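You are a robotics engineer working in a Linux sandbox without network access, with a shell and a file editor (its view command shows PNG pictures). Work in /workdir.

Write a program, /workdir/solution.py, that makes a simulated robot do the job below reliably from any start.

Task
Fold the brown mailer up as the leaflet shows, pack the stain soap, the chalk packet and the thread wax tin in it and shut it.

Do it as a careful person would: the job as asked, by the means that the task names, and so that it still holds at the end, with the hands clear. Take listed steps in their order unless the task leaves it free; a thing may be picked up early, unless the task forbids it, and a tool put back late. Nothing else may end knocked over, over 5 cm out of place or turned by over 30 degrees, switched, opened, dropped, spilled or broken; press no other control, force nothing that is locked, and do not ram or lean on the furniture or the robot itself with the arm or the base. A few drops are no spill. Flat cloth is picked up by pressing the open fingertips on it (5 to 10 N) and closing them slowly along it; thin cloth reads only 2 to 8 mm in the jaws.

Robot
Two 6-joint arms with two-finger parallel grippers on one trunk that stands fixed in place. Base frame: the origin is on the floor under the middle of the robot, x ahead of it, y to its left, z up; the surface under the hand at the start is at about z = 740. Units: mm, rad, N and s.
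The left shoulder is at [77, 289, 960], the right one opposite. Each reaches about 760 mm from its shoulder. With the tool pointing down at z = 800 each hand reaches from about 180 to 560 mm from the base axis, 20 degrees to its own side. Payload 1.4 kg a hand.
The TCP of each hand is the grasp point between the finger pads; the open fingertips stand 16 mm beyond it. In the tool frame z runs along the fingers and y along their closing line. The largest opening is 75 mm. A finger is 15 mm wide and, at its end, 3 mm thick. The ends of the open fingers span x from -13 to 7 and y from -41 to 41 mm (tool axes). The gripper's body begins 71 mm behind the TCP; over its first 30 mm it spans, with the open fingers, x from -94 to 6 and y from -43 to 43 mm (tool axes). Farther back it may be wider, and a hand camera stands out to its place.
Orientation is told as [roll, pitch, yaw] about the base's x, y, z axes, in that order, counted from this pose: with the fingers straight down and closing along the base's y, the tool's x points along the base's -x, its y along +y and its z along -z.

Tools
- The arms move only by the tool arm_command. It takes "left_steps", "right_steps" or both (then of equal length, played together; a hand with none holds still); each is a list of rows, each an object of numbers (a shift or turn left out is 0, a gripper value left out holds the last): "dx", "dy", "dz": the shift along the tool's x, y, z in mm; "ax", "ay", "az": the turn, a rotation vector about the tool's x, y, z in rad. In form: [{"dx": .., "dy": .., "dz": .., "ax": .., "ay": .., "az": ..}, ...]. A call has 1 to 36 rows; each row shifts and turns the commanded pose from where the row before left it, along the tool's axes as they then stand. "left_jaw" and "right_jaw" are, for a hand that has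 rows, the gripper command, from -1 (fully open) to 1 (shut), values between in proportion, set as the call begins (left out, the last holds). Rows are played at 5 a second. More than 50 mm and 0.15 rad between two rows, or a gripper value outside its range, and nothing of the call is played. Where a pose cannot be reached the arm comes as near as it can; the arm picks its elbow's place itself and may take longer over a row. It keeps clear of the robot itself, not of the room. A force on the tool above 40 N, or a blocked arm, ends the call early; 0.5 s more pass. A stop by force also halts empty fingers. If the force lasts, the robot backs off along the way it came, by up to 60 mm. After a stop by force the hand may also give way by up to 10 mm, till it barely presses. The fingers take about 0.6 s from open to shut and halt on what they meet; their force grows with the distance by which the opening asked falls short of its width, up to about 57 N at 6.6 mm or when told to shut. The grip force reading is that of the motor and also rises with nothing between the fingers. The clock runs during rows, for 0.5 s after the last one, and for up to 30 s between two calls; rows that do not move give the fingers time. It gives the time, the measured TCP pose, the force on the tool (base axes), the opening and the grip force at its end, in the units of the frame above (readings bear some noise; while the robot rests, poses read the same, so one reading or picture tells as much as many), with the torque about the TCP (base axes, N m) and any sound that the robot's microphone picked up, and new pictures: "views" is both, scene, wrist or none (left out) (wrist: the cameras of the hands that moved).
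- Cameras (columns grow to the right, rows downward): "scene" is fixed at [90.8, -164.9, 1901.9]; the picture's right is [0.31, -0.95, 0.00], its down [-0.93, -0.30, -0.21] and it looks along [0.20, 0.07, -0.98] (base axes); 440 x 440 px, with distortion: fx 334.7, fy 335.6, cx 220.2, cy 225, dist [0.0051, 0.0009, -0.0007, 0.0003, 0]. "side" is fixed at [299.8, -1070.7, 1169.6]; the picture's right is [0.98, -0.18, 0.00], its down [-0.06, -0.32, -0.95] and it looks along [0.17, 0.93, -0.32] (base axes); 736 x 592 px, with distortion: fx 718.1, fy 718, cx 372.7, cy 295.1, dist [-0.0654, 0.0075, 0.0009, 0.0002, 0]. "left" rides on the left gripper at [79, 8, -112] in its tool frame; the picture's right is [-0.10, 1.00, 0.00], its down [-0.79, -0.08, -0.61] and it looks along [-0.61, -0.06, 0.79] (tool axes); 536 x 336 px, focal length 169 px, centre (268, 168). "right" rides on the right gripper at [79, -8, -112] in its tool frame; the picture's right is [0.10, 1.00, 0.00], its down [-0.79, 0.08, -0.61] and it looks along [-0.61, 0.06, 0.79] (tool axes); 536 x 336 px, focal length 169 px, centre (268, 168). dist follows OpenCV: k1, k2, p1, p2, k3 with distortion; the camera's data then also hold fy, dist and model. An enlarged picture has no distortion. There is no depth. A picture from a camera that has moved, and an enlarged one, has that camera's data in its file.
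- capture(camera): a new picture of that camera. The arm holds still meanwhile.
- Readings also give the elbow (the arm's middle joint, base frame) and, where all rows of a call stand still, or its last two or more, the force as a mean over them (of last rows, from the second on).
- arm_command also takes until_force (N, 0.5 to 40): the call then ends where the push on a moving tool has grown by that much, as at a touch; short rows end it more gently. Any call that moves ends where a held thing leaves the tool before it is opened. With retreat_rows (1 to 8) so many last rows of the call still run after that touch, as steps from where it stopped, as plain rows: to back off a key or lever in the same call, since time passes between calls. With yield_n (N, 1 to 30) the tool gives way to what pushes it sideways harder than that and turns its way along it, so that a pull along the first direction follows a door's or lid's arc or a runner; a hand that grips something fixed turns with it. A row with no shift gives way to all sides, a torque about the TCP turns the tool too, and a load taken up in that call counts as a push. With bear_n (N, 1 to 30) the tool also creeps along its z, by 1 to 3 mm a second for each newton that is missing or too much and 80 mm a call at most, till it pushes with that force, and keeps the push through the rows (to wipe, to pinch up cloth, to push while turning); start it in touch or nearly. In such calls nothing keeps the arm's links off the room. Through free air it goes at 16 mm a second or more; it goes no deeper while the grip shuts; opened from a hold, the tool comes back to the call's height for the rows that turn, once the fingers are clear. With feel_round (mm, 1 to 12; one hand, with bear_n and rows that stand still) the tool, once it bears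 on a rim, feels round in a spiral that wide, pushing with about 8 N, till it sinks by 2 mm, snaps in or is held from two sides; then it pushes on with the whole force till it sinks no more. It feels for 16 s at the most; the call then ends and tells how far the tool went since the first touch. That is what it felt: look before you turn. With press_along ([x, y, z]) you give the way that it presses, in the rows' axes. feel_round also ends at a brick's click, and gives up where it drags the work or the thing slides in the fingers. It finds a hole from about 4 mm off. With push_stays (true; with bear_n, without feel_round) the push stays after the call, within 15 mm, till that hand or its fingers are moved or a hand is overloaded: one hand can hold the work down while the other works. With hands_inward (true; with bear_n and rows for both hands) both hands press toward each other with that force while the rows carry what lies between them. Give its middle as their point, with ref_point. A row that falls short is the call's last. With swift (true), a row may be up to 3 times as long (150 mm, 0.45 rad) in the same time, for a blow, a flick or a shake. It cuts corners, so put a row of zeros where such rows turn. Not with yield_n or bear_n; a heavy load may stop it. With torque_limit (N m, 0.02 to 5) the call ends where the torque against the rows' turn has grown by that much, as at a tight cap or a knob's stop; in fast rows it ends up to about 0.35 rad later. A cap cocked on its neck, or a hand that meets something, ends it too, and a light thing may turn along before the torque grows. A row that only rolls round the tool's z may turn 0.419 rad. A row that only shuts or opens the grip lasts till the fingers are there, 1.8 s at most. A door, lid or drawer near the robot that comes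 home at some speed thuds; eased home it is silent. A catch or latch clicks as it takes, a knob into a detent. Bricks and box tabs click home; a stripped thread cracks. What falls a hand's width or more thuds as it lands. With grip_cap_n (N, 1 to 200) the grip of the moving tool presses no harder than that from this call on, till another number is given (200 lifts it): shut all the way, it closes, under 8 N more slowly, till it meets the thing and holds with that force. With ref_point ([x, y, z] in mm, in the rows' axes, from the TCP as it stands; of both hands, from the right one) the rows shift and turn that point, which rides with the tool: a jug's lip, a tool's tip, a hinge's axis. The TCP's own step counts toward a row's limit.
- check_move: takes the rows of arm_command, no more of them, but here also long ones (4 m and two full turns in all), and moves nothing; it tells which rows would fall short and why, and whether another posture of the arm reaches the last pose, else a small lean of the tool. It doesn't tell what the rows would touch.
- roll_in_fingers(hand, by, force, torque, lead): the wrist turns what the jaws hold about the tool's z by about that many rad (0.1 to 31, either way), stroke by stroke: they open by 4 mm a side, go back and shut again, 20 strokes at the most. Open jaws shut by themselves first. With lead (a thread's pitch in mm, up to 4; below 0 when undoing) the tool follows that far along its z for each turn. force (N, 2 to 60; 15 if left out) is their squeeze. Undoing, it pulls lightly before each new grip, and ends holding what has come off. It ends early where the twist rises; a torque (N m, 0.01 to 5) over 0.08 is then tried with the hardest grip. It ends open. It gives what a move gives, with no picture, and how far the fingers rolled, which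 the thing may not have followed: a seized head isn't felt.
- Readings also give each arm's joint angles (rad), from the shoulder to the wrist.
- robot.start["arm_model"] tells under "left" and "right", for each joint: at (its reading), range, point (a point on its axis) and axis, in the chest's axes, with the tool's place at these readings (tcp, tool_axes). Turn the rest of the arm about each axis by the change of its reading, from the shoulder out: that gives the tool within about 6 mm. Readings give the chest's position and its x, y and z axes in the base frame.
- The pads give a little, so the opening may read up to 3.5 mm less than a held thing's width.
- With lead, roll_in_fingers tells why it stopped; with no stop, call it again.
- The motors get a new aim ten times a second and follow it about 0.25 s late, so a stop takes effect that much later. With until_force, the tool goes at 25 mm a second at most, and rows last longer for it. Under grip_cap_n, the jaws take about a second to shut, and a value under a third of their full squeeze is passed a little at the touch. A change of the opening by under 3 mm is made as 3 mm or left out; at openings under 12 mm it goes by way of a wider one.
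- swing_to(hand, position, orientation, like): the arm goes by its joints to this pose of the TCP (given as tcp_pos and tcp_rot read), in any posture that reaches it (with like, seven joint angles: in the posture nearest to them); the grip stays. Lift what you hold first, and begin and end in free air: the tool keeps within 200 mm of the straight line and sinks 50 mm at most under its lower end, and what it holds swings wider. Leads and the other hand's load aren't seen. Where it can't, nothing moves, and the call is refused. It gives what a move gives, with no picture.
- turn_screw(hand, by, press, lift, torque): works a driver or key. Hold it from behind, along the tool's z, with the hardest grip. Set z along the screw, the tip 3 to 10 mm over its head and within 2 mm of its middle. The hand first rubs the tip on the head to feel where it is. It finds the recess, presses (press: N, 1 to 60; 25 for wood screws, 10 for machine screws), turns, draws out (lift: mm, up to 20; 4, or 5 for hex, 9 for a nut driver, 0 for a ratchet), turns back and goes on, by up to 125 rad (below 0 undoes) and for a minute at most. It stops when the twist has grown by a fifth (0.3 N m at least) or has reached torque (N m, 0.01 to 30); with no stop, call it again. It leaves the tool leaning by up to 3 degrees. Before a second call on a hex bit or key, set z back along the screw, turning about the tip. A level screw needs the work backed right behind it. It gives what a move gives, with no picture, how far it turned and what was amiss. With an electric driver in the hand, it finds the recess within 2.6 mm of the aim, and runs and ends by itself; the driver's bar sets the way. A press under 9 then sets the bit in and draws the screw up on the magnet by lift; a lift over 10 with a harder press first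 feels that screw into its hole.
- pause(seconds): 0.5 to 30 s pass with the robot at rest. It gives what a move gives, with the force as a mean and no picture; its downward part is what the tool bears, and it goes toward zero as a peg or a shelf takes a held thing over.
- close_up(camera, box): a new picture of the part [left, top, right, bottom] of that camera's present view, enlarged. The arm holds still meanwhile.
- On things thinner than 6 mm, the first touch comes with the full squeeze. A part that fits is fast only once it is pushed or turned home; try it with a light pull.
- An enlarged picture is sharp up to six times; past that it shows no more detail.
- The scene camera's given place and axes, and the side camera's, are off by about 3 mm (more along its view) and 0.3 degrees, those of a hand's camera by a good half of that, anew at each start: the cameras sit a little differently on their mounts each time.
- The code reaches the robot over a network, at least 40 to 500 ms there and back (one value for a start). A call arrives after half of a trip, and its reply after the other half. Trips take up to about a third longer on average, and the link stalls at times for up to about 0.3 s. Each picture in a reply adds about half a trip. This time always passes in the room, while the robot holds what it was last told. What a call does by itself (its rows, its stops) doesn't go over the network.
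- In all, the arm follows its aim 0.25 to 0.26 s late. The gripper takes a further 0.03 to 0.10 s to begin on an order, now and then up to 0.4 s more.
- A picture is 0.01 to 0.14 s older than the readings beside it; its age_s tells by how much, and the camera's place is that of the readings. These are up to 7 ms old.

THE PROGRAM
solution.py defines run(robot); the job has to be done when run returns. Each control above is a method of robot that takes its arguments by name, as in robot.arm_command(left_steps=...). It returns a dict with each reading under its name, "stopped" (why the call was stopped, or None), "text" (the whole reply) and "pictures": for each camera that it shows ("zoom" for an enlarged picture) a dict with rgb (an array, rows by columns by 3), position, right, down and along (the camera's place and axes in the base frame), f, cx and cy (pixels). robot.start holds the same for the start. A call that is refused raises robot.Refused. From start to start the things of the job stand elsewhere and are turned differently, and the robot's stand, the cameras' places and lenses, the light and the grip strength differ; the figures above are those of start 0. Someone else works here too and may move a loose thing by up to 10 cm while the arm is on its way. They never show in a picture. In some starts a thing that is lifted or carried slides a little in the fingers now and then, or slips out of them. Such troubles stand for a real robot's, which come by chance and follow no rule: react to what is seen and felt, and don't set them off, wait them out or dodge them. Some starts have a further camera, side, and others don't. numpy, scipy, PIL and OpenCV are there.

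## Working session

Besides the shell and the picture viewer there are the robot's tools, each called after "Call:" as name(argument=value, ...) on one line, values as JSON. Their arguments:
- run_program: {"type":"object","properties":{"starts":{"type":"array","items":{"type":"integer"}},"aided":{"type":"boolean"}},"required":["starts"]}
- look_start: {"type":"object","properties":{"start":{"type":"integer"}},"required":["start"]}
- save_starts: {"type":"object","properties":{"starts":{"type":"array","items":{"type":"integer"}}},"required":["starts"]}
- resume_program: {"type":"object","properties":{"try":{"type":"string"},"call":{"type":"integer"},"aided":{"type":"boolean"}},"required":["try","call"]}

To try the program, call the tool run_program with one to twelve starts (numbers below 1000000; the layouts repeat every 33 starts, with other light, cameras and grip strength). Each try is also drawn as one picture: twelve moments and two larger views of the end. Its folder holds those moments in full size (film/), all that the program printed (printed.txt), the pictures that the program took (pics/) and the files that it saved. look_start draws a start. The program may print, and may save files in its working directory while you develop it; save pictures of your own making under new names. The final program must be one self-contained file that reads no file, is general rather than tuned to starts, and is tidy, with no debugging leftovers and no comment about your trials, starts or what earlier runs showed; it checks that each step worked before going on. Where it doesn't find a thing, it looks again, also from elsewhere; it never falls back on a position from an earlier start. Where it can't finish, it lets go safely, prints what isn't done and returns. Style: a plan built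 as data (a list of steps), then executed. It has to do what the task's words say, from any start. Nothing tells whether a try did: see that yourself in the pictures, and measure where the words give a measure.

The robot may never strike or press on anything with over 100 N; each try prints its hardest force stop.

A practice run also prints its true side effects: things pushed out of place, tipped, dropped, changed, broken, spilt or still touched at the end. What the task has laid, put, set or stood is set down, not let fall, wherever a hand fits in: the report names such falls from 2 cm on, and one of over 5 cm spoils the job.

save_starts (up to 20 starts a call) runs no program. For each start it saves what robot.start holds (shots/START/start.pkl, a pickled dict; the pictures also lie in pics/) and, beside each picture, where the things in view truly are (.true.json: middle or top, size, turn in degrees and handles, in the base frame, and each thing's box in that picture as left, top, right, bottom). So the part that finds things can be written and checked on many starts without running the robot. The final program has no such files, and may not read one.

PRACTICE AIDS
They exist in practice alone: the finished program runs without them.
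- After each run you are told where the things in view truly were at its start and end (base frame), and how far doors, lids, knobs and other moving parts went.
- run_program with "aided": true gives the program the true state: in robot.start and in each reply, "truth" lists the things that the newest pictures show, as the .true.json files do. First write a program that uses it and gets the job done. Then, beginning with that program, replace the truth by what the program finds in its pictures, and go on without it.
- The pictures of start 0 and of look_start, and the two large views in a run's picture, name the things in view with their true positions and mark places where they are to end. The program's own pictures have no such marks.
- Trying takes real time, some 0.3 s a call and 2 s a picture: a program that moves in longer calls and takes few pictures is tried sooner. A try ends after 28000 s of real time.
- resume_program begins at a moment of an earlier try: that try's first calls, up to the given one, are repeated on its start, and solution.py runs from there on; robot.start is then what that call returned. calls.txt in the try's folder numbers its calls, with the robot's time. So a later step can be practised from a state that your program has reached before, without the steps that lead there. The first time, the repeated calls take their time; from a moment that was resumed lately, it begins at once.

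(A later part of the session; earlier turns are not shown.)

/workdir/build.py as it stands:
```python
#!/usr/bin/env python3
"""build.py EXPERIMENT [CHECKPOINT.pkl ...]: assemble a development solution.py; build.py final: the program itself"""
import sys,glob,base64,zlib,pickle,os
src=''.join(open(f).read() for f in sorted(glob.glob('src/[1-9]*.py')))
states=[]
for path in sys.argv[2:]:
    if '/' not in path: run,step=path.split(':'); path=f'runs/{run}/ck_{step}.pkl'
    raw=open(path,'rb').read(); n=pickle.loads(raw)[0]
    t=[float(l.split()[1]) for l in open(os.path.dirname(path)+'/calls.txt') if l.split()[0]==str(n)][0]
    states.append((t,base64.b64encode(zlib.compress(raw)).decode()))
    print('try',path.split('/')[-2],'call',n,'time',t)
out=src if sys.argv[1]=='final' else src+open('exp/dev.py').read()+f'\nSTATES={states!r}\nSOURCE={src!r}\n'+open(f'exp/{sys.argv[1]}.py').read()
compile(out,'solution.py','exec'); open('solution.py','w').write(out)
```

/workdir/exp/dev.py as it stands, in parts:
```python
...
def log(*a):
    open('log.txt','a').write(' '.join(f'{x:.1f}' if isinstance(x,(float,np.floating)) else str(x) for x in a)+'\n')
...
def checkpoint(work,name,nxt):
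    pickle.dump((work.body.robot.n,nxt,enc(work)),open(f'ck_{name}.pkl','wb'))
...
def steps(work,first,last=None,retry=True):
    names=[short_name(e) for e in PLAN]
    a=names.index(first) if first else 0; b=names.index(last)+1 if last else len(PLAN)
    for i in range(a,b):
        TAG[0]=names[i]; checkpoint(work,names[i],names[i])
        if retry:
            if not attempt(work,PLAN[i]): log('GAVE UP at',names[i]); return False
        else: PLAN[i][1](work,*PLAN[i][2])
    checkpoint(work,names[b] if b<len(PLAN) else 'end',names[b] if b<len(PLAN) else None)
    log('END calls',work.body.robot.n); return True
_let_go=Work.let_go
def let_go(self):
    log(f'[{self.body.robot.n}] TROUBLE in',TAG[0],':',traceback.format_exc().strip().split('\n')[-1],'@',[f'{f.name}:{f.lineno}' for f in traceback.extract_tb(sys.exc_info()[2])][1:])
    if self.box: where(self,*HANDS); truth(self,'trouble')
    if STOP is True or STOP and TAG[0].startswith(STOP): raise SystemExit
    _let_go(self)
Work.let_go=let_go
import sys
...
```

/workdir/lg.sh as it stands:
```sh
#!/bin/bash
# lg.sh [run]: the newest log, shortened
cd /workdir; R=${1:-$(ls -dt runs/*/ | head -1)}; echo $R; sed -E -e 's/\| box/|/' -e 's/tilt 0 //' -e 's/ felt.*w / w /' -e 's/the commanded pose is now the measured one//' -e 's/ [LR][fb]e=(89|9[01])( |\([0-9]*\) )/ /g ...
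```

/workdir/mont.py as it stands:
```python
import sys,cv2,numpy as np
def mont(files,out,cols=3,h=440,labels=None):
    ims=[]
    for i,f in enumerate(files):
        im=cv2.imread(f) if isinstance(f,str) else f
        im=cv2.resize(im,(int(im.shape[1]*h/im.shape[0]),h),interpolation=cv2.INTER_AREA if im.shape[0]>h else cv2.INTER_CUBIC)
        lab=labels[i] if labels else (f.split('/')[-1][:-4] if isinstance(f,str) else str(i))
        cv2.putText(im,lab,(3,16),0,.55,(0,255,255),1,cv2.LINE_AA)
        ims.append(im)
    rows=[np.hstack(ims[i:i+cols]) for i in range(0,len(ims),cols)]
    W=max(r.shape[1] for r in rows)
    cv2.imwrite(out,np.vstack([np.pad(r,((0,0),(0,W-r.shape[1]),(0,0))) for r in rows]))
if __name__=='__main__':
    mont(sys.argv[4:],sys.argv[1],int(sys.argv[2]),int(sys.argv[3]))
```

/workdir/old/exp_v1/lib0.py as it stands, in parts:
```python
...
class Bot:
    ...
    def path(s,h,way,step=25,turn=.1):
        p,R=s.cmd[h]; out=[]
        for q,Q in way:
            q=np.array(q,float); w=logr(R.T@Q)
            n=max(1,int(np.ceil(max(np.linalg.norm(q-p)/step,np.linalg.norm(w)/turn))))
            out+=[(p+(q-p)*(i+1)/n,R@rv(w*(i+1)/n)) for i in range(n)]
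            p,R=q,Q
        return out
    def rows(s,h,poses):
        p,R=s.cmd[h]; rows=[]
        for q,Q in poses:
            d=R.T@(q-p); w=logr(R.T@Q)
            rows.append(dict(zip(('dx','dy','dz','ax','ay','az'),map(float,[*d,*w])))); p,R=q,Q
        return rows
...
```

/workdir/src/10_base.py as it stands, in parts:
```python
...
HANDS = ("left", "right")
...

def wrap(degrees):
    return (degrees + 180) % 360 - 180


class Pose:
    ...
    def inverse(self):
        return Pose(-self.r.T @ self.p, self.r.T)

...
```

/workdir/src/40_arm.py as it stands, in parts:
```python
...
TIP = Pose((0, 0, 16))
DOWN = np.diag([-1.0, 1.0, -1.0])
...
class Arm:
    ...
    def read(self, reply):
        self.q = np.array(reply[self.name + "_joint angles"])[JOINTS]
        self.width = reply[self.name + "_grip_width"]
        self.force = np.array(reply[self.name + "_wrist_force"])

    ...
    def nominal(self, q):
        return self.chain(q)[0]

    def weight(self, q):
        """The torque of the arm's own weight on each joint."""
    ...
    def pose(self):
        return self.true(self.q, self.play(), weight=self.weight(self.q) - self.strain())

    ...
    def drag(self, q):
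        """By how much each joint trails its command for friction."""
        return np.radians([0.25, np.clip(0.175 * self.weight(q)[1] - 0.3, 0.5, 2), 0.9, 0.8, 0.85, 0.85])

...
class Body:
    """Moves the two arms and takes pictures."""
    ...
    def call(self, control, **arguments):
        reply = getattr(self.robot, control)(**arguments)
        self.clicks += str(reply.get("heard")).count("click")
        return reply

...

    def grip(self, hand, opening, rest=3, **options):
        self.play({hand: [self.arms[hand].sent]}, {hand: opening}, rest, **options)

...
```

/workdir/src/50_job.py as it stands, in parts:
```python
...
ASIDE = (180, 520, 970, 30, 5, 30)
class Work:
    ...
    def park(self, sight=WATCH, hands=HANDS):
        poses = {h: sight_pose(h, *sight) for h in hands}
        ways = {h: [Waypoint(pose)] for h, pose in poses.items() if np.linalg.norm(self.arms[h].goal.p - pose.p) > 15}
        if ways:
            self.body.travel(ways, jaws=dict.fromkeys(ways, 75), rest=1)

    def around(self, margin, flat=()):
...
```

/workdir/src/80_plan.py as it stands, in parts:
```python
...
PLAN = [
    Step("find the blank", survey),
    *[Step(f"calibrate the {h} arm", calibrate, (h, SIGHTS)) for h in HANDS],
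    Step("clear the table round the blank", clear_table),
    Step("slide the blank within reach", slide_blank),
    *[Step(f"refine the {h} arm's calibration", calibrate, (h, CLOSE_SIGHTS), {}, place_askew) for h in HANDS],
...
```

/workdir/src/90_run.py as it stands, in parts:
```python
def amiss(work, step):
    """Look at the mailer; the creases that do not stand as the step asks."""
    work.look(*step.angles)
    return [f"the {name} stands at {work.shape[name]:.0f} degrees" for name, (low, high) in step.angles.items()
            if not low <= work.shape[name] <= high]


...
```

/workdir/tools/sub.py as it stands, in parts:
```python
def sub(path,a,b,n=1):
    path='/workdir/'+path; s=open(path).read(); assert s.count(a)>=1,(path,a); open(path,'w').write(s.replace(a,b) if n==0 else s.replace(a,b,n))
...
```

```bash
cd /workdir; R=runs/112_start13; python3 mont.py v/a.png 4 300 $R/s016* $R/s017* $R/s018* $R/s019* $R/s020* $R/s021* $R/s022* $R/s023* $R/s024* $R/s025* $R/s026* $R/s027*; N=60 ./lg.sh $R | cut -c1-170 | tail -42
```

```text
    361 curl_flap:1611 r tip [217.9  -9.2  58.4] miss [-3.6 -0.2 -0.3] read [-3.2 -3.4  2.5] w 0.0
[362] curl_flap1611: floor=0 front=86 back=80(87) Lfe=92 Lbe=96 Router=13(0) Rtop=28(0) Rinner=6(0) | 387 -4 -89 err 1.4 3.1 -0.2
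    363 curl_flap:1611 r tip [201.9  -9.3  84.6] miss [-0.6 -1.6 -1.5] read [-2.4 -3.3  1.1] w 0.0
[364] curl_flap1611: floor=0 front=86 back=80(87) Lfe=92 Lbe=96 Router=22(0) Rtop=31(0) Rinner=8(0) | 387 -4 -89 err 1.4 3.1 -0.2
    365 curl_flap:1611 r tip [171.4  -3.4 112.7] miss [-0.1 -1.6  1.9] read [-2.3 -3.9  0.9] w 0.0
[366] curl_flap1611: floor=0 front=86 back=80(87) Lfe=92 Lbe=96 Router=40(0) Rtop=31(0) Rinner=8(0) | 387 -4 -89 err 1.4 3.1 -0.2
    367 curl_flap:1611 r tip [135.7   2.6 123.5] miss [-0.1 -1.  -0.9] read [-1.3 -4.4  0.5] w 0.0
[368] curl_flap1611: floor=0 front=86 back=80(87) Lfe=92 Lbe=96 Router=59(0) Rtop=30(0) Rinner=8(0) | 387 -4 -89 err 1.4 3.1 -0.2
    369 curl_flap:1611 r tip [ 98.8   9.3 124.3] miss [ 0.6  0.4 -2.3] read [-0.6 -3.6  0.1] w 0.0
[370] curl_flap1611: floor=0 front=86 back=80(87) Lfe=92 Lbe=96 Router=78(0) Rtop=29(0) Rinner=7(0) | 387 -4 -89 err 1.4 3.1 -0.2
    371 curl_flap:1611 r tip [ 69.7  10.7 117.2] miss [ 4.8 -3.3 -0.4] read [-2.1 -0.8 -3.7] w 0.0
[372] curl_flap1611: floor=0 front=86 back=80(87) Lfe=92 Lbe=96 Rtop=32(0) Rinner=8(0) | 387 -4 -89 err 1.4 3.1 -0.2
    373 roll_side:1659 r tip [ 75.3  19.8 117.3] miss [0.7 4.8 5.9] read [-1.8 -0.1 -4.1] w 24.0
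[374] roll_side1659: floor=0 front=86 back=80(87) Lfe=92 Lbe=96 Rtop=33(0) Rinner=9(0) | 387 -4 -89 err 1.4 3.1 -0.2
    375 roll_side:1659 r tip [ 78.6  22.  116.3] miss [-6.6  7.  10.5] read [ 1.3 -0.2 -4.8] w 48.0
[376] roll_side1659: floor=0 front=86 back=80(87) Lfe=92 Lbe=96 Rtop=34(0) Rinner=9(0) | 387 -4 -89 err 1.4 3.1 -0.2
    377 roll_side:1663 r tip [ 93.5  20.5 106.3] miss [-0.5  5.5  5.3] read [ 0.9  0.1 -3.2] w 67.8
[378] roll_side1663: floor=0 front=86 back=80(87) Lfe=92 Lbe=96 Router=74(50) Rtop=20(30) Rinner=2(65) | 387 -4 -89 err 1.4 3.1 -0.2
    379 roll_side:1663 r tip [90.9 16.5 92. ] miss [6.1 1.5 2.4] read [-4.7  6.6 -7.1] w 67.8
[380] roll_side1663: floor=0 front=86 back=80(87) Lfe=92 Lbe=96 Router=76(50) Rtop=19(30) Rinner=1(65) | 387 -4 -89 err 1.4 3.1 -0.2
    381 roll_side:1663 r tip [75.  16.5 85.7] miss [-3.3  1.5  8.6] read [ -5.3   6.1 -10.7] w 64.6
[382] roll_side1663: floor=0 front=86 back=80(87) Lfe=92 Rfe=92 Lbe=96 Rtop=17(30) Rinner=1(65) | 387 -4 -89 err 1.4 3.1 -0.2
    383 roll_side:1663 r tip [84.6 12.2 52.9] miss [  7.5  -2.8 -10.2] read [-3.3  1.4 -5.2] w 62.7
[384] roll_side1663: floor=1 front=86 back=80(87) Lfe=92 Lbe=96 Router=74(50) Rtop=42(30) Rinner=14(65) | 387 -4 -89 tilt 1 err 1.4 3.1 -0.2
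    385 roll_side:1663 r tip [92.4 11.3 48.4] miss [12.5 -3.7 -2.8] read [ -7.    4.7 -15.2] w 59.5
[386] roll_side1663: floor=2 front=87 back=80(87) Lfe=92 Lbe=96 Router=67(50) Rtop=30 Rinner=41(65) | 387 -4 -89 tilt 2 err 1.4 3.1 -0.2
    387 roll_side:1663 r tip [111.1  12.6  37. ] miss [26.5 -2.4 -5. ] read [-10.3   3.5 -12.8] w 57.0
[388] roll_side1663: floor=2 front=88 back=80(87) Lfe=92 Lbe=96 Router=56(50) Rtop=26(30) Rinner=65 | 387 -4 -89 tilt 2 err 1.4 3.1 -0.2
    389 roll_side:1663 r tip [121.7  13.9  29.2] miss [35.8 -1.1 -3.3] read [-13.8   2.8 -14.2] w 57.0
[390] roll_side1663: floor=2 front=88 back=80(87) Lfe=92 Lbe=96 Router=50 Rtop=39(30) Rinner=65 | 387 -4 -89 tilt 2 err 1.4 3.1 -0.2
    391 roll_side:1663 r tip [129.5  14.9  22.2] miss [43.  -0.1 -4.1] read [-14.7   2.6 -13.8] w 57.0
[392] roll_side1663: floor=2 front=87 back=80(87) Lfe=92 Rfe=88 Lbe=96 Rbe=87(92) Router=44(50) Rtop=49(30) Rinner=65 | 387 -4 -89 tilt 2 err 1.4 3.1 -0.2
    393 roll_side:1664 l tip [-56.6 -61.1  46.3] miss [1.4 1.9 0.2] read [  2.7   0.9 -11.5] w 2.6
[394] roll_side1664: floor=2 front=88 back=80(87) Lfe=92 Rfe=88 Lbe=96 Rbe=87(92) Router=43(50) Rtop=49(30) Rinner=65 | 387 -3 -89 tilt 2 err 1.4 2.1 -0.2
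    395 squeeze:1637 r tip [127.1  15.6  24.2] miss [35.1  0.6 -2.8] read [-12.9   3.4  -9.6] w 56.6
[396] squeeze1637: floor=2 front=88 back=80(87) Lfe=92 Rfe=88 Lbe=96 Rbe=86(92) Router=46(50) Rtop=47(30) Rinner=65 | 387 -2 -89 tilt 2 err 1.4 1.1 -0.2
    397 squeeze:1638 r tip [128.9  16.6  24.2] miss [30.4  1.6  1.2] read [ -7.5   2.6 -12.9] w 56.6
[398] squeeze1638: floor=2 front=88 back=80(87) Lfe=92 Rfe=88 Lbe=96 Rbe=86(92) Router=45(50) Rtop=48(30) Rinner=65 | 388 -1 -88 tilt 2 err 0.4 0.1 -1.2
[398] TROUBLE in roll_side_r : <run_path>.Failed: the right side wall does not fold shut @ ['roll_side:1665', 'squeeze:1640']
     l tip [-58.9 -60.8  46.1] miss [-0.9  2.2 -0.1] read [  2.2   1.9 -11. ] w 2.6
     r tip [128.9  16.6  24.2] miss [30.4  1.6  1.2] read [ -7.5   2.6 -12.9] w 56.6
[400] trouble: floor=2 front=88 back=80(87) Lfe=92 Rfe=88 Lbe=96 Rbe=86(92) Router=45(50) Rtop=48(30) Rinner=65 | 388 -1 -88 tilt 2 err 0.4 0.1 -1.2
```

View /workdir/v/a.png

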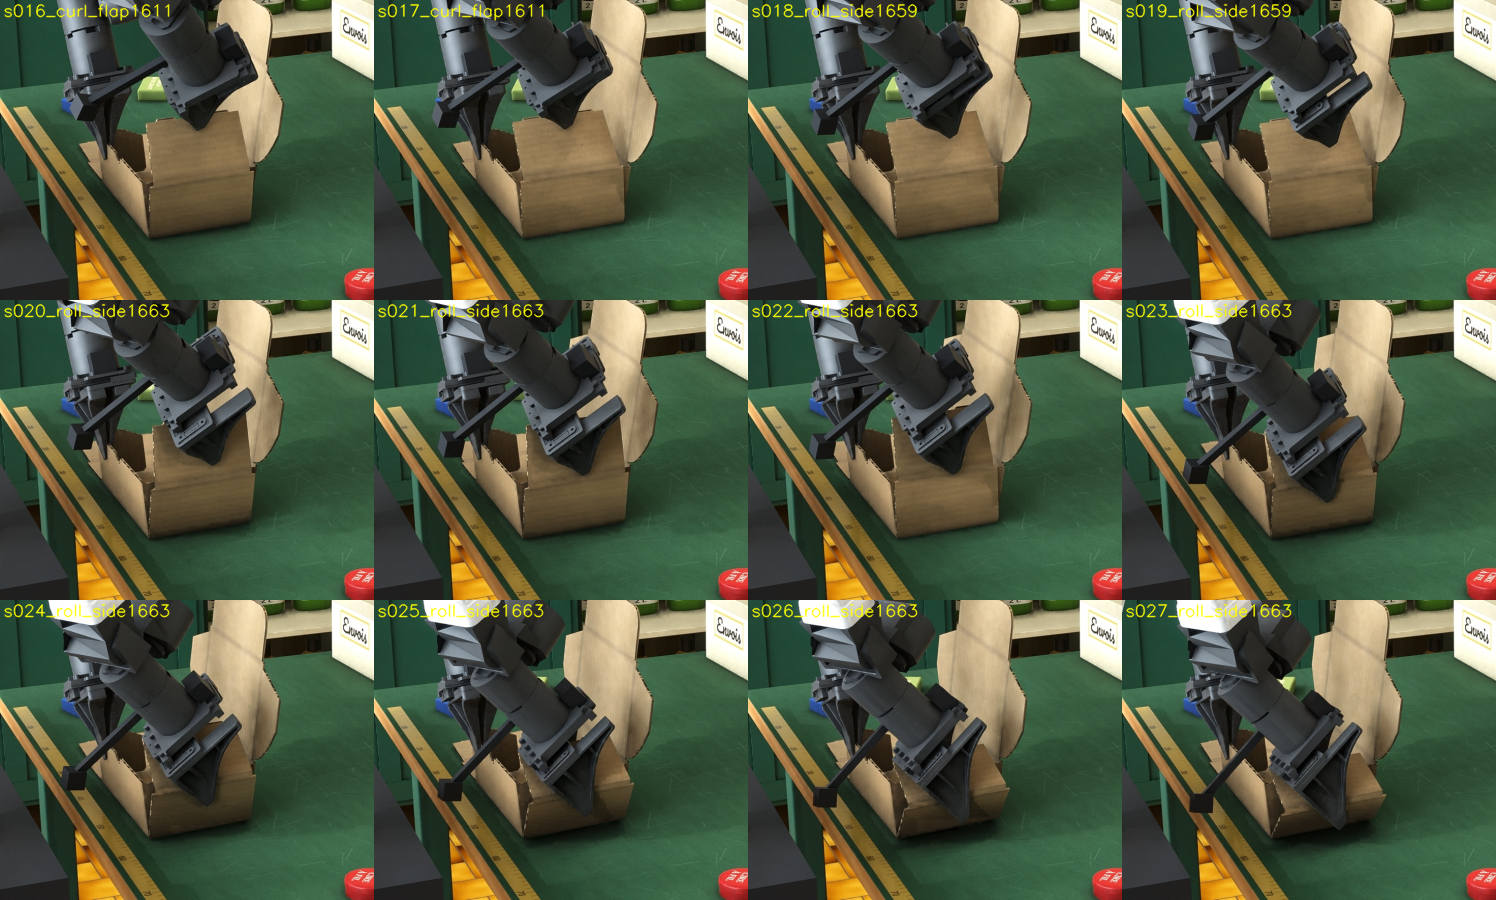

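```bash
cd /workdir; cat tools/sub.py; python3 - <<'E'
import sys; sys.path.insert(0,'tools')
from sub import *
sub('exp/dev.py',"""    if STOP is True or STOP and TAG[0].startswith(STOP): raise SystemExit
    _let_go(self)
""","""    COUNT[TAG[0]]=COUNT.get(TAG[0],0)+1
    if STOP is True or isinstance(STOP,str) and TAG[0].startswith(STOP) or STOP and STOP==COUNT[TAG[0]]: raise SystemExit
    _let_go(self)
    self.again=True; checkpoint(self,f'{TAG[0]}_{COUNT[TAG[0]]}',TAG[0]); self.again=False
COUNT={}
""")
sub('exp/dev.py',"""        TAG[0]=names[i]; checkpoint(work,names[i],names[i])
""","""        TAG[0]=names[i]
        if getattr(work,'again',0): work.again=False; amiss(work,PLAN[i])
        checkpoint(work,names[i],names[i])
""")
E
cat > exp/t1.py <<'E'
def experiment(work,nxt):
    global TRACE,STOP
    STOP=2
    TRACE=lambda f,l,n: 3 if COUNT and f in ('curl_flap','roll_side','squeeze','catch') else 0
    steps(work,nxt,nxt)
E
python3 build.py t1 111_start13:roll_side_r 111_start0:roll_side_r 111_start5:roll_side_r
```

```text
def sub(path,a,b,n=1):
    path='/workdir/'+path; s=open(path).read(); assert s.count(a)>=1,(path,a); open(path,'w').write(s.replace(a,b) if n==0 else s.replace(a,b,n))
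def between(path,a,b,new):
    path='/workdir/'+path; s=open(path).read(); i=s.index(a); j=s.index(b,i) if b else len(s); open(path,'w').write(s[:i]+new+s[j:])
try 111_start13 call 325 time 732.3
try 111_start0 call 324 time 662.4
try 111_start5 call 334 time 718.0
```

Call:
resume_program(try="111_start13", call=325, aided=true)

```text
start 13: the program ran to its end; ended at 920 s after 86 calls; force stops 2, the hardest at 40 N; side effects: order box front is still touched; picture: runs/113_start13/film.png
truly, at the start (base frame, mm): brown mailer middle [575.0, 57.0, 741.0], turned 74.0 degrees; stain soap middle [492.0, 430.0, 749.0], turned -114.0 degrees; brown mailer inside top [571.0, 59.0, 743.0], turned 74.0 degrees; chalk packet middle [411.0, 336.0, 748.0], turned 73.0 degrees; thread wax tin middle [502.0, -341.0, 748.0], turned -134.0 degrees; brown mailer left lid wing middle [359.0, -3.0, 741.0], turned to 0.0 degrees (shut 90.0, open 0.0); brown mailer left back ear middle [448.0, -39.0, 741.0], turned to 0.0 degrees (shut 90.0, open 0.0); brown mailer tuck flap middle [305.0, 136.0, 741.0], turned to -0.0 degrees (shut 90.0, open 0.0); brown mailer right lid wing middle [424.0, 224.0, 741.0], turned to 0.0 degrees (shut 90.0, open 0.0); brown mailer left inner wall middle [515.0, -147.0, 741.0], turned to 0.0 degrees (shut 90.0, open 0.0); brown mailer left wall top middle [526.0, -111.0, 741.0], turned to 0.0 degrees (shut 90.0, open 0.0); brown mailer lid middle [392.0, 110.0, 741.0], turned to -0.0 degrees (shut 90.0, open 0.0); brown mailer left outer wall middle [536.0, -75.0, 741.0], turned to 0.0 degrees (shut 90.0, open 0.0); brown mailer back wall middle [482.0, 84.0, 741.0], turned to -0.0 degrees (shut 90.0, open 0.0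); brown mailer right back ear middle [519.0, 206.0, 741.0], turned to 0.0 degrees (shut 90.0, open 0.0); brown mailer left front ear middle [630.0, -91.0, 741.0], turned to -0.0 degrees (shut 90.0, open 0.0)
truly, at the end (base frame, mm): brown mailer middle [389.0, -3.0, 741.0], turned -90.0 degrees; stain soap middle [492.0, 430.0, 749.0], turned -114.0 degrees; brown mailer inside top [393.0, -3.0, 743.0], turned -90.0 degrees; chalk packet middle [375.0, 394.0, 748.0], turned 106.0 degrees; thread wax tin middle [502.0, -341.0, 748.0], turned -134.0 degrees; brown mailer left front ear middle [353.0, 96.0, 776.0], turned to 91.7 degrees (shut 90.0, open 0.0); brown mailer front wall middle [325.0, -4.0, 776.0], turned to 86.8 degrees (shut 90.0, open 0.0); brown mailer left back ear middle [425.0, 94.0, 777.0], turned to 96.2 degrees (shut 90.0, open 0.0); brown mailer left outer wall middle [388.0, 135.0, 742.0], turned to 0.0 degrees (shut 90.0, open 0.0); brown mailer right wall top middle [389.0, -152.0, 798.0], turned to 16.6 degrees (shut 90.0, open 0.0); brown mailer right inner wall middle [390.0, -166.0, 832.0], turned to 1.4 degrees (shut 90.0, open 0.0); brown mailer left wall top middle [388.0, 173.0, 742.0], turned to 0.7 degrees (shut 90.0, open 0.0); brown mailer back wall middle [453.0, -3.0, 776.0], turned to 85.1 degrees (shut 90.0, open 0.0); brown mailer right outer wall middle [389.0, -129.0, 768.0], turned to 50.2 degrees (shut 90.0, open 0.0); brown mailer left lid wing middle [460.0, 115.0, 870.0], turned to 0.3 degrees (shut 90.0, open 0.0); brown mailer lid middle [461.0, -3.0, 870.0], turned to 0.1 degrees (shut 90.0, open 0.0)
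truly, parts that move: brown mailer left lid wing turns from 90 (shut) to 0 (open) degrees: 0 at the start, 0 to 0.3 on the way, 0.3 at the end; brown mailer left back ear turns from 90 (shut) to 0 (open) degrees: 0 at the start, 0 to 96.5 on the way, 96.2 at the end; brown mailer tuck flap turns from 90 (shut) to 0 (open) degrees: -0 at the start, -0 to -0 on the way, 0 at the end; brown mailer right lid wing turns from 90 (shut) to 0 (open) degrees: 0 at the start, 0 to 0.3 on the way, 0.3 at the end; brown mailer left inner wall turns from 90 (shut) to 0 (open) degrees: 0 at the start, 0 to 0 on the way, -0 at the end; brown mailer left wall top turns from 90 (shut) to 0 (open) degrees: 0 at the start, 0 to 0.9 on the way, 0.7 at the end; brown mailer lid turns from 90 (shut) to 0 (open) degrees: -0 at the start, -0 to 0.4 on the way, 0.1 at the end; brown mailer left outer wall turns from 90 (shut) to 0 (open) degrees: 0 at the start, 0 to 0.1 on the way, 0 at the end
Trouble at 'roll the right side wall in': an arm was stopped in row 1 (right hand): the force on the tool passed its limit at 40 N (the readings are from after the stop).
Trouble at 'roll the right side wall in': an arm was stopped in row 3 (right hand): the force on the tool passed its limit at 40 N (the readings are from after the stop).
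```

```bash
cd /workdir; R=runs/113_start13; ls $R | grep -v jpg; N=70 ./lg.sh $R | cut -c1-170
```

```text
calls.txt
ck_roll_side_r.pkl
ck_roll_side_r_1.pkl
film
film.png
log.txt
look_0377.pkl
look_0392.pkl
pics
printed.txt
solution.py
runs/113_start13
   note 364 ['stopped in row 1 (right hand): the force on the tool passed its limit at 40 N (the readings are from after the stop); ']
[364] TROUBLE in roll_side_r : <run_path>.Failed: an arm was stopped in row 1 (right hand): the force on the tool passed its limit at 40 N (the readings are from after th
     l tip [-56.8 -58.6  45.7] miss [0. 0. 0.] read [ 0.5 -0.5 -3.2] w 2.6
     r tip [74.1 33.8 74.1] miss [0. 0. 0.] read [-1.3  3.4 -9.3] w 42.6
[366] trouble: floor=0 front=85 back=83(87) Lfe=92 Rfe=104(90) Lbe=96 Rbe=99(92) Rtop=27 Rinner=5(65) | 396 2 -85 err -7.6 -2.9 -4.2
[377] roll_side_r: floor=0 front=84 back=84 Lfe=92 Lbe=96 Rtop=17(4) Rinner=1(26) | 393 48 -99 err 4.0 3.6 0.2
[392] roll_side_r: floor=0 front=86 back=80 Lfe=92 Router=50(45) Rtop=17(4) Rinner=1(26) | 389 -3 -90 err 4.4 3.0 0.2
    397 roll_side:1651 l tip [-192.1  -15.9  131.2] miss [-2.1  4.1  1.2] read [-0.2 -3.6  1.1] w 0.0
[398] roll_side1651: floor=0 front=84 back=86 Lfe=92 Lbe=96 Rinner=1(26) | 389 -3 -90 err 4.4 3.0 0.2
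    405 curl_flap:1603 r tip [250.8 -22.9  57.4] miss [  0.5 -14.9 -16.1] read [-1.   4.3 -0.5] w 40.0
[406] curl_flap1603: floor=0 front=87 back=85 Lfe=92 Lbe=96 Router=50(45) Rtop=17(4) Rinner=1(26) | 389 -3 -90 err 4.4 3.0 0.2
    407 curl_flap:1609 r tip [277.9 -19.4   1.5] miss [  2.9  -9.4 -13.5] read [ 2.1  3.8 -1.4] w 0.0
[408] curl_flap1609: floor=0 front=87 back=85 Lfe=92 Lbe=96 Router=50(45) Rtop=17(4) Rinner=1(26) | 389 -3 -90 err 4.4 3.0 0.2
   note 409 ['stopped in row 3 (right hand): the force on the tool passed its limit at 40 N (the readings are from after the stop); ']
[409] TROUBLE in roll_side_r : <run_path>.Failed: an arm was stopped in row 3 (right hand): the force on the tool passed its limit at 40 N (the readings are from after th
     l tip [-58.6 -64.9  43.9] miss [0. 0. 0.] read [ 1.7  0.6 -4.7] w 2.6
     r tip [264.8 -17.2   4.1] miss [0. 0. 0.] read [ 0.7  1.4 -1.2] w 0.0
[411] trouble: floor=0 front=87 back=85 Lfe=92 Lbe=96 Router=50(45) Rtop=17(4) Rinner=1(26) | 389 -3 -90 err 4.4 3.0 0.2
```

```bash
cd /workdir; grep -n "swing_to" -r old exp src | head; sed -n 360,372p runs/113_start13/calls.txt | cut -c1-200; head -30 runs/113_start13/calls.txt | cut -c1-200 | tail -8; python3 - <<'E'
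import sys; sys.path.insert(0,'tools')
from sub import *
sub('src/10_base.py','''def wrap(degrees):''','''def roll_pitch_yaw(m):
    return [np.arctan2(m[2, 1], m[2, 2]), -np.arcsin(m[2, 0]), np.arctan2(m[1, 0], m[0, 0])]


def wrap(degrees):''')
sub('src/40_arm.py','''    def grip(self, hand, opening, rest=3, **options):''','''    def anchor(self, hand):
        """Tell a hand in free air its pose outright. Rows only add to a command, which a stop or an unreached row alters."""
        arm = self.arms[hand]
        tcp = arm.nominal(arm.sent) * TIP.inverse()
        arm.read(self.call("swing_to", hand=hand, position=tcp.p.tolist(), like=np.insert(arm.sent, 2, 0).tolist(),
                           orientation=np.array(roll_pitch_yaw(tcp.r @ DOWN)).tolist()))

    def grip(self, hand, opening, rest=3, **options):''')
E
cat > exp/t1.py <<'E'
def experiment(work,nxt):
    b=work.body
    def tell(tag):
        for h in HANDS:
            a=work.arms[h]; r=b.robot.lastmove; t=a.nominal(a.q)*TIP.inverse()
            log(tag,h,r['time'],'fk',t.p-r[h+'_tcp_pos'],np.degrees(np.array(roll_pitch_yaw(t.r@DOWN))-r[h+'_tcp_rot']),'sent-q',np.degrees(a.sent-a.q-a.BIAS-a.drag(a.q)*a.way),'miss',a.pose().p-a.goal.p)
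    work.park(); tell('park')
    for h in HANDS: b.anchor(h)
    log(b.robot.last['text'][:300])
    tell('anchored')
    work.park(ASIDE); tell('aside')
    for h in HANDS: b.anchor(h)
    tell('anchored')
    work.park(); tell('park')
    for h in HANDS: b.anchor(h)
    tell('anchored')
E
python3 build.py t1 113_start13:roll_side_r_1
```

```text
360 810.7 s arm_command
361 811.8 s arm_command
362 812.9 s arm_command
363 814.0 s arm_command
364 815.3 s arm_command
365 815.6 s close_up
366 815.9 s close_up
367 817.0 s arm_command
368 818.8 s arm_command
369 820.9 s arm_command
370 821.8 s arm_command
371 823.5 s arm_command
372 825.7 s arm_command
23 48.1 s capture
24 51.0 s arm_command
25 51.2 s capture
26 57.4 s arm_command
27 57.6 s capture
28 61.4 s arm_command
29 61.6 s capture
30 66.1 s arm_command
try 113_start13 call 372 time 825.7
```

Call:
resume_program(try="113_start13", call=372)

```text
start 13: the program ran to its end; ended at 842 s after 9 calls; force stops 1, the hardest at 40 N; side effects: none; picture: runs/114_start13/film.png
truly, at the start (base frame, mm): brown mailer middle [575.0, 57.0, 741.0], turned 74.0 degrees; stain soap middle [492.0, 430.0, 749.0], turned -114.0 degrees; brown mailer inside top [571.0, 59.0, 743.0], turned 74.0 degrees; chalk packet middle [411.0, 336.0, 748.0], turned 73.0 degrees; thread wax tin middle [502.0, -341.0, 748.0], turned -134.0 degrees; brown mailer left lid wing middle [359.0, -3.0, 741.0], turned to 0.0 degrees (shut 90.0, open 0.0); brown mailer left back ear middle [448.0, -39.0, 741.0], turned to 0.0 degrees (shut 90.0, open 0.0); brown mailer tuck flap middle [305.0, 136.0, 741.0], turned to -0.0 degrees (shut 90.0, open 0.0); brown mailer right lid wing middle [424.0, 224.0, 741.0],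 turned to 0.0 degrees (shut 90.0, open 0.0); brown mailer left inner wall middle [515.0, -147.0, 741.0], turned to 0.0 degrees (shut 90.0, open 0.0); brown mailer left wall top middle [526.0, -111.0, 741.0], turned to 0.0 degrees (shut 90.0, open 0.0); brown mailer lid middle [392.0, 110.0, 741.0], turned to -0.0 degrees (shut 90.0, open 0.0); brown mailer left outer wall middle [536.0, -75.0, 741.0], turned to 0.0 degrees (shut 90.0, open 0.0); brown mailer back wall middle [482.0, 84.0, 741.0], turned to -0.0 degrees (shut 90.0, open 0.0); brown mailer right back ear middle [519.0, 206.0, 741.0], turned to 0.0 degrees (shut 90.0, open 0.0); brown mailer left front ear middle [630.0, -91.0, 741.0], turned to -0.0 degrees (shut 90.0, open 0.0)
truly, at the end (base frame, mm): brown mailer middle [393.0, 48.0, 741.0], turned -99.0 degrees; stain soap middle [492.0, 430.0, 749.0], turned -114.0 degrees; brown mailer inside top [397.0, 47.0, 743.0], turned -99.0 degrees; chalk packet middle [375.0, 394.0, 748.0], turned 106.0 degrees; thread wax tin middle [502.0, -341.0, 748.0], turned -134.0 degrees; brown mailer right inner wall middle [368.0, -112.0, 833.0], turned to 1.4 degrees (shut 90.0, open 0.0); brown mailer left lid wing middle [488.0, 152.0, 870.0], turned to 0.3 degrees (shut 90.0, open 0.0); brown mailer left front ear middle [371.0, 152.0, 777.0], turned to 91.8 degrees (shut 90.0, open 0.0); brown mailer right lid wing middle [452.0, -80.0, 870.0], turned to 0.3 degrees (shut 90.0, open 0.0); brown mailer tuck flap middle [482.0, 34.0, 959.0], turned to 0.0 degrees (shut 90.0, open 0.0); brown mailer right wall top middle [370.0, -98.0, 798.0], turned to 16.7 degrees (shut 90.0, open 0.0); brown mailer front wall middle [329.0, 58.0, 776.0], turned to 84.2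 degrees (shut 90.0, open 0.0); brown mailer left back ear middle [446.0, 138.0, 778.0], turned to 96.2 degrees (shut 90.0, open 0.0); brown mailer left wall top middle [420.0, 222.0, 742.0], turned to 0.8 degrees (shut 90.0, open 0.0); brown mailer left inner wall middle [426.0, 259.0, 742.0], turned to -0.0 degrees (shut 90.0, open 0.0); brown mailer lid middle [470.0, 36.0, 869.0], turned to 0.1 degrees (shut 90.0, open 0.0)
truly, parts that move: brown mailer left lid wing turns from 90 (shut) to 0 (open) degrees: 0 at the start, 0 to 0.3 on the way, 0.3 at the end; brown mailer left back ear turns from 90 (shut) to 0 (open) degrees: 0 at the start, 0 to 96.5 on the way, 96.2 at the end; brown mailer tuck flap turns from 90 (shut) to 0 (open) degrees: -0 at the start, -0 to -0 on the way, 0 at the end; brown mailer right lid wing turns from 90 (shut) to 0 (open) degrees: 0 at the start, 0 to 0.3 on the way, 0.3 at the end; brown mailer left inner wall turns from 90 (shut) to 0 (open) degrees: 0 at the start, 0 to 0 on the way, -0 at the end; brown mailer left wall top turns from 90 (shut) to 0 (open) degrees: 0 at the start, 0 to 0.9 on the way, 0.8 at the end; brown mailer lid turns from 90 (shut) to 0 (open) degrees: -0 at the start, -0 to 0.4 on the way, 0.1 at the end; brown mailer left outer wall turns from 90 (shut) to 0 (open) degrees: 0 at the start, 0 to 0.1 on the way, 0.1 at the end
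```

```bash
cd /workdir; W=230 ./lg.sh
```

```text
runs/114_start13/
park left 829.5 fk [ 0.3 -0.2  0.1] [-0.  0.  0.] sent-q [-1.  -0.3  0.7 -0.1 -0.9 -0.1] miss [ 1.4 -1.   1.7]
park right 829.5 fk [-0.1  0.   0.2] [-0.  0. -0.] sent-q [ 1.4  0.5 -1.9  0.9  1.3  0.5] miss [-0.5 -1.6 -7.8]
time: 831.4
left_tcp_pos: [273.4, 253.4, 1059.4]
left_tcp_rot: [0.065, -0.621, -0.862]
left_wrist_force: [1.6, -2.2, -0.1]
left_torque: [0.08, -0.11, 0.0]
left_grip_width: 74.9
left_grip_force: 0.1
left_joint angles: [0.044, -0.492, 0.0, 1.93, 1.203, 1.18, -0.696]
left_elbow: [-45.0, 304.8, 1193.1]

anchored left 831.4 fk [ 0.1  0.1 -0.4] [ 0.   0.1 -0. ] sent-q [-0.4  0.   0.7 -0.1 -0.4 -0.1] miss [ 1.2 -0.5  3.2]
anchored right 831.4 fk [ 0.1 -0.1 -0.2] [-0.  0. -0.] sent-q [ 1.   0.3 -0.3  0.5  1.4  0.8] miss [ 2. -0.  1.]
aside left 835.0 fk [ 0.2  0.1 -0.2] [-0.1 -0.   0.1] sent-q [ 0.6  0.4  0.3 -0.1  0.2  0.6] miss [-2.3  1.9  2.7]
aside right 835.0 fk [ 0.1 -0.   0.2] [-0.   0.1 -0. ] sent-q [-0.2 -0.   0.2  0.3 -0.  -0.3] miss [ 3.  -1.4  0.7]
anchored left 836.8 fk [ 0.6  0.1 -0.2] [-0.3 -0.1 -0.3] sent-q [ 0.4  0.4  0.3 -0.1  0.1  0.4] miss [-1.4  1.4  2.7]
anchored right 836.8 fk [ 0.4 -0.2  0.2] [ 0.  -0.1  0. ] sent-q [-0.1 -0.   0.4  0.1 -0.  -0.3] miss [ 2.7 -1.2  1.2]
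park left 840.4 fk [-0.1  0.1  0.1] [-0.  -0.  -0.1] sent-q [ 0.6  0.6 -0.  -0.1 -0.   0.5] miss [-0.4  3.7  1.3]
park right 840.4 fk [0.5 0.1 0.3] [-0.  -0.1  0. ] sent-q [-0.1  0.7  0.1  0.5 -0.3 -0.4] miss [ 0.9 -1.4  3.4]
anchored left 842.3 fk [ 0.1  0.2 -0. ] [-0.  -0.   0.1] sent-q [ 0.   0.6 -0.1  0.1 -0.   0.4] miss [-0.2  1.5  1.3]
anchored right 842.3 fk [0.1 0.1 0.2] [0.  0.  0.1] sent-q [-0.1  0.7 -0.1  0.5 -0.1 -0. ] miss [ 0.6 -0.7  2.6]
```

```bash
cd /workdir; cp -r src old/src_114; python3 - <<'E'
import sys; sys.path.insert(0,'tools')
from sub import *
sub('src/50_job.py','''            self.body.travel(ways, jaws=dict.fromkeys(ways, 75), rest=1)
''','''            self.body.travel(ways, jaws=dict.fromkeys(ways, 75))
            for hand in hands:
                self.body.anchor(hand)
''')
E
cat > exp/t1.py <<'E'
def experiment(work,nxt):
    b=work.body; rows=[]
    _t=Body.travel
    def travel(self,ways,**k):
        _t(self,ways,**k)
        for h in ways:
            a=work.arms[h]; rows.append((h,a.sent.copy(),a.q.copy(),a.drag(a.q)*a.way,a.weight(a.q),k.get('rest',0)))
    Body.travel=travel
    steps(work,None,'calibrate_r_7')
    pickle.dump(rows,open('rows.pkl','wb'))
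E
python3 build.py t1
```

```text
(no output)
```

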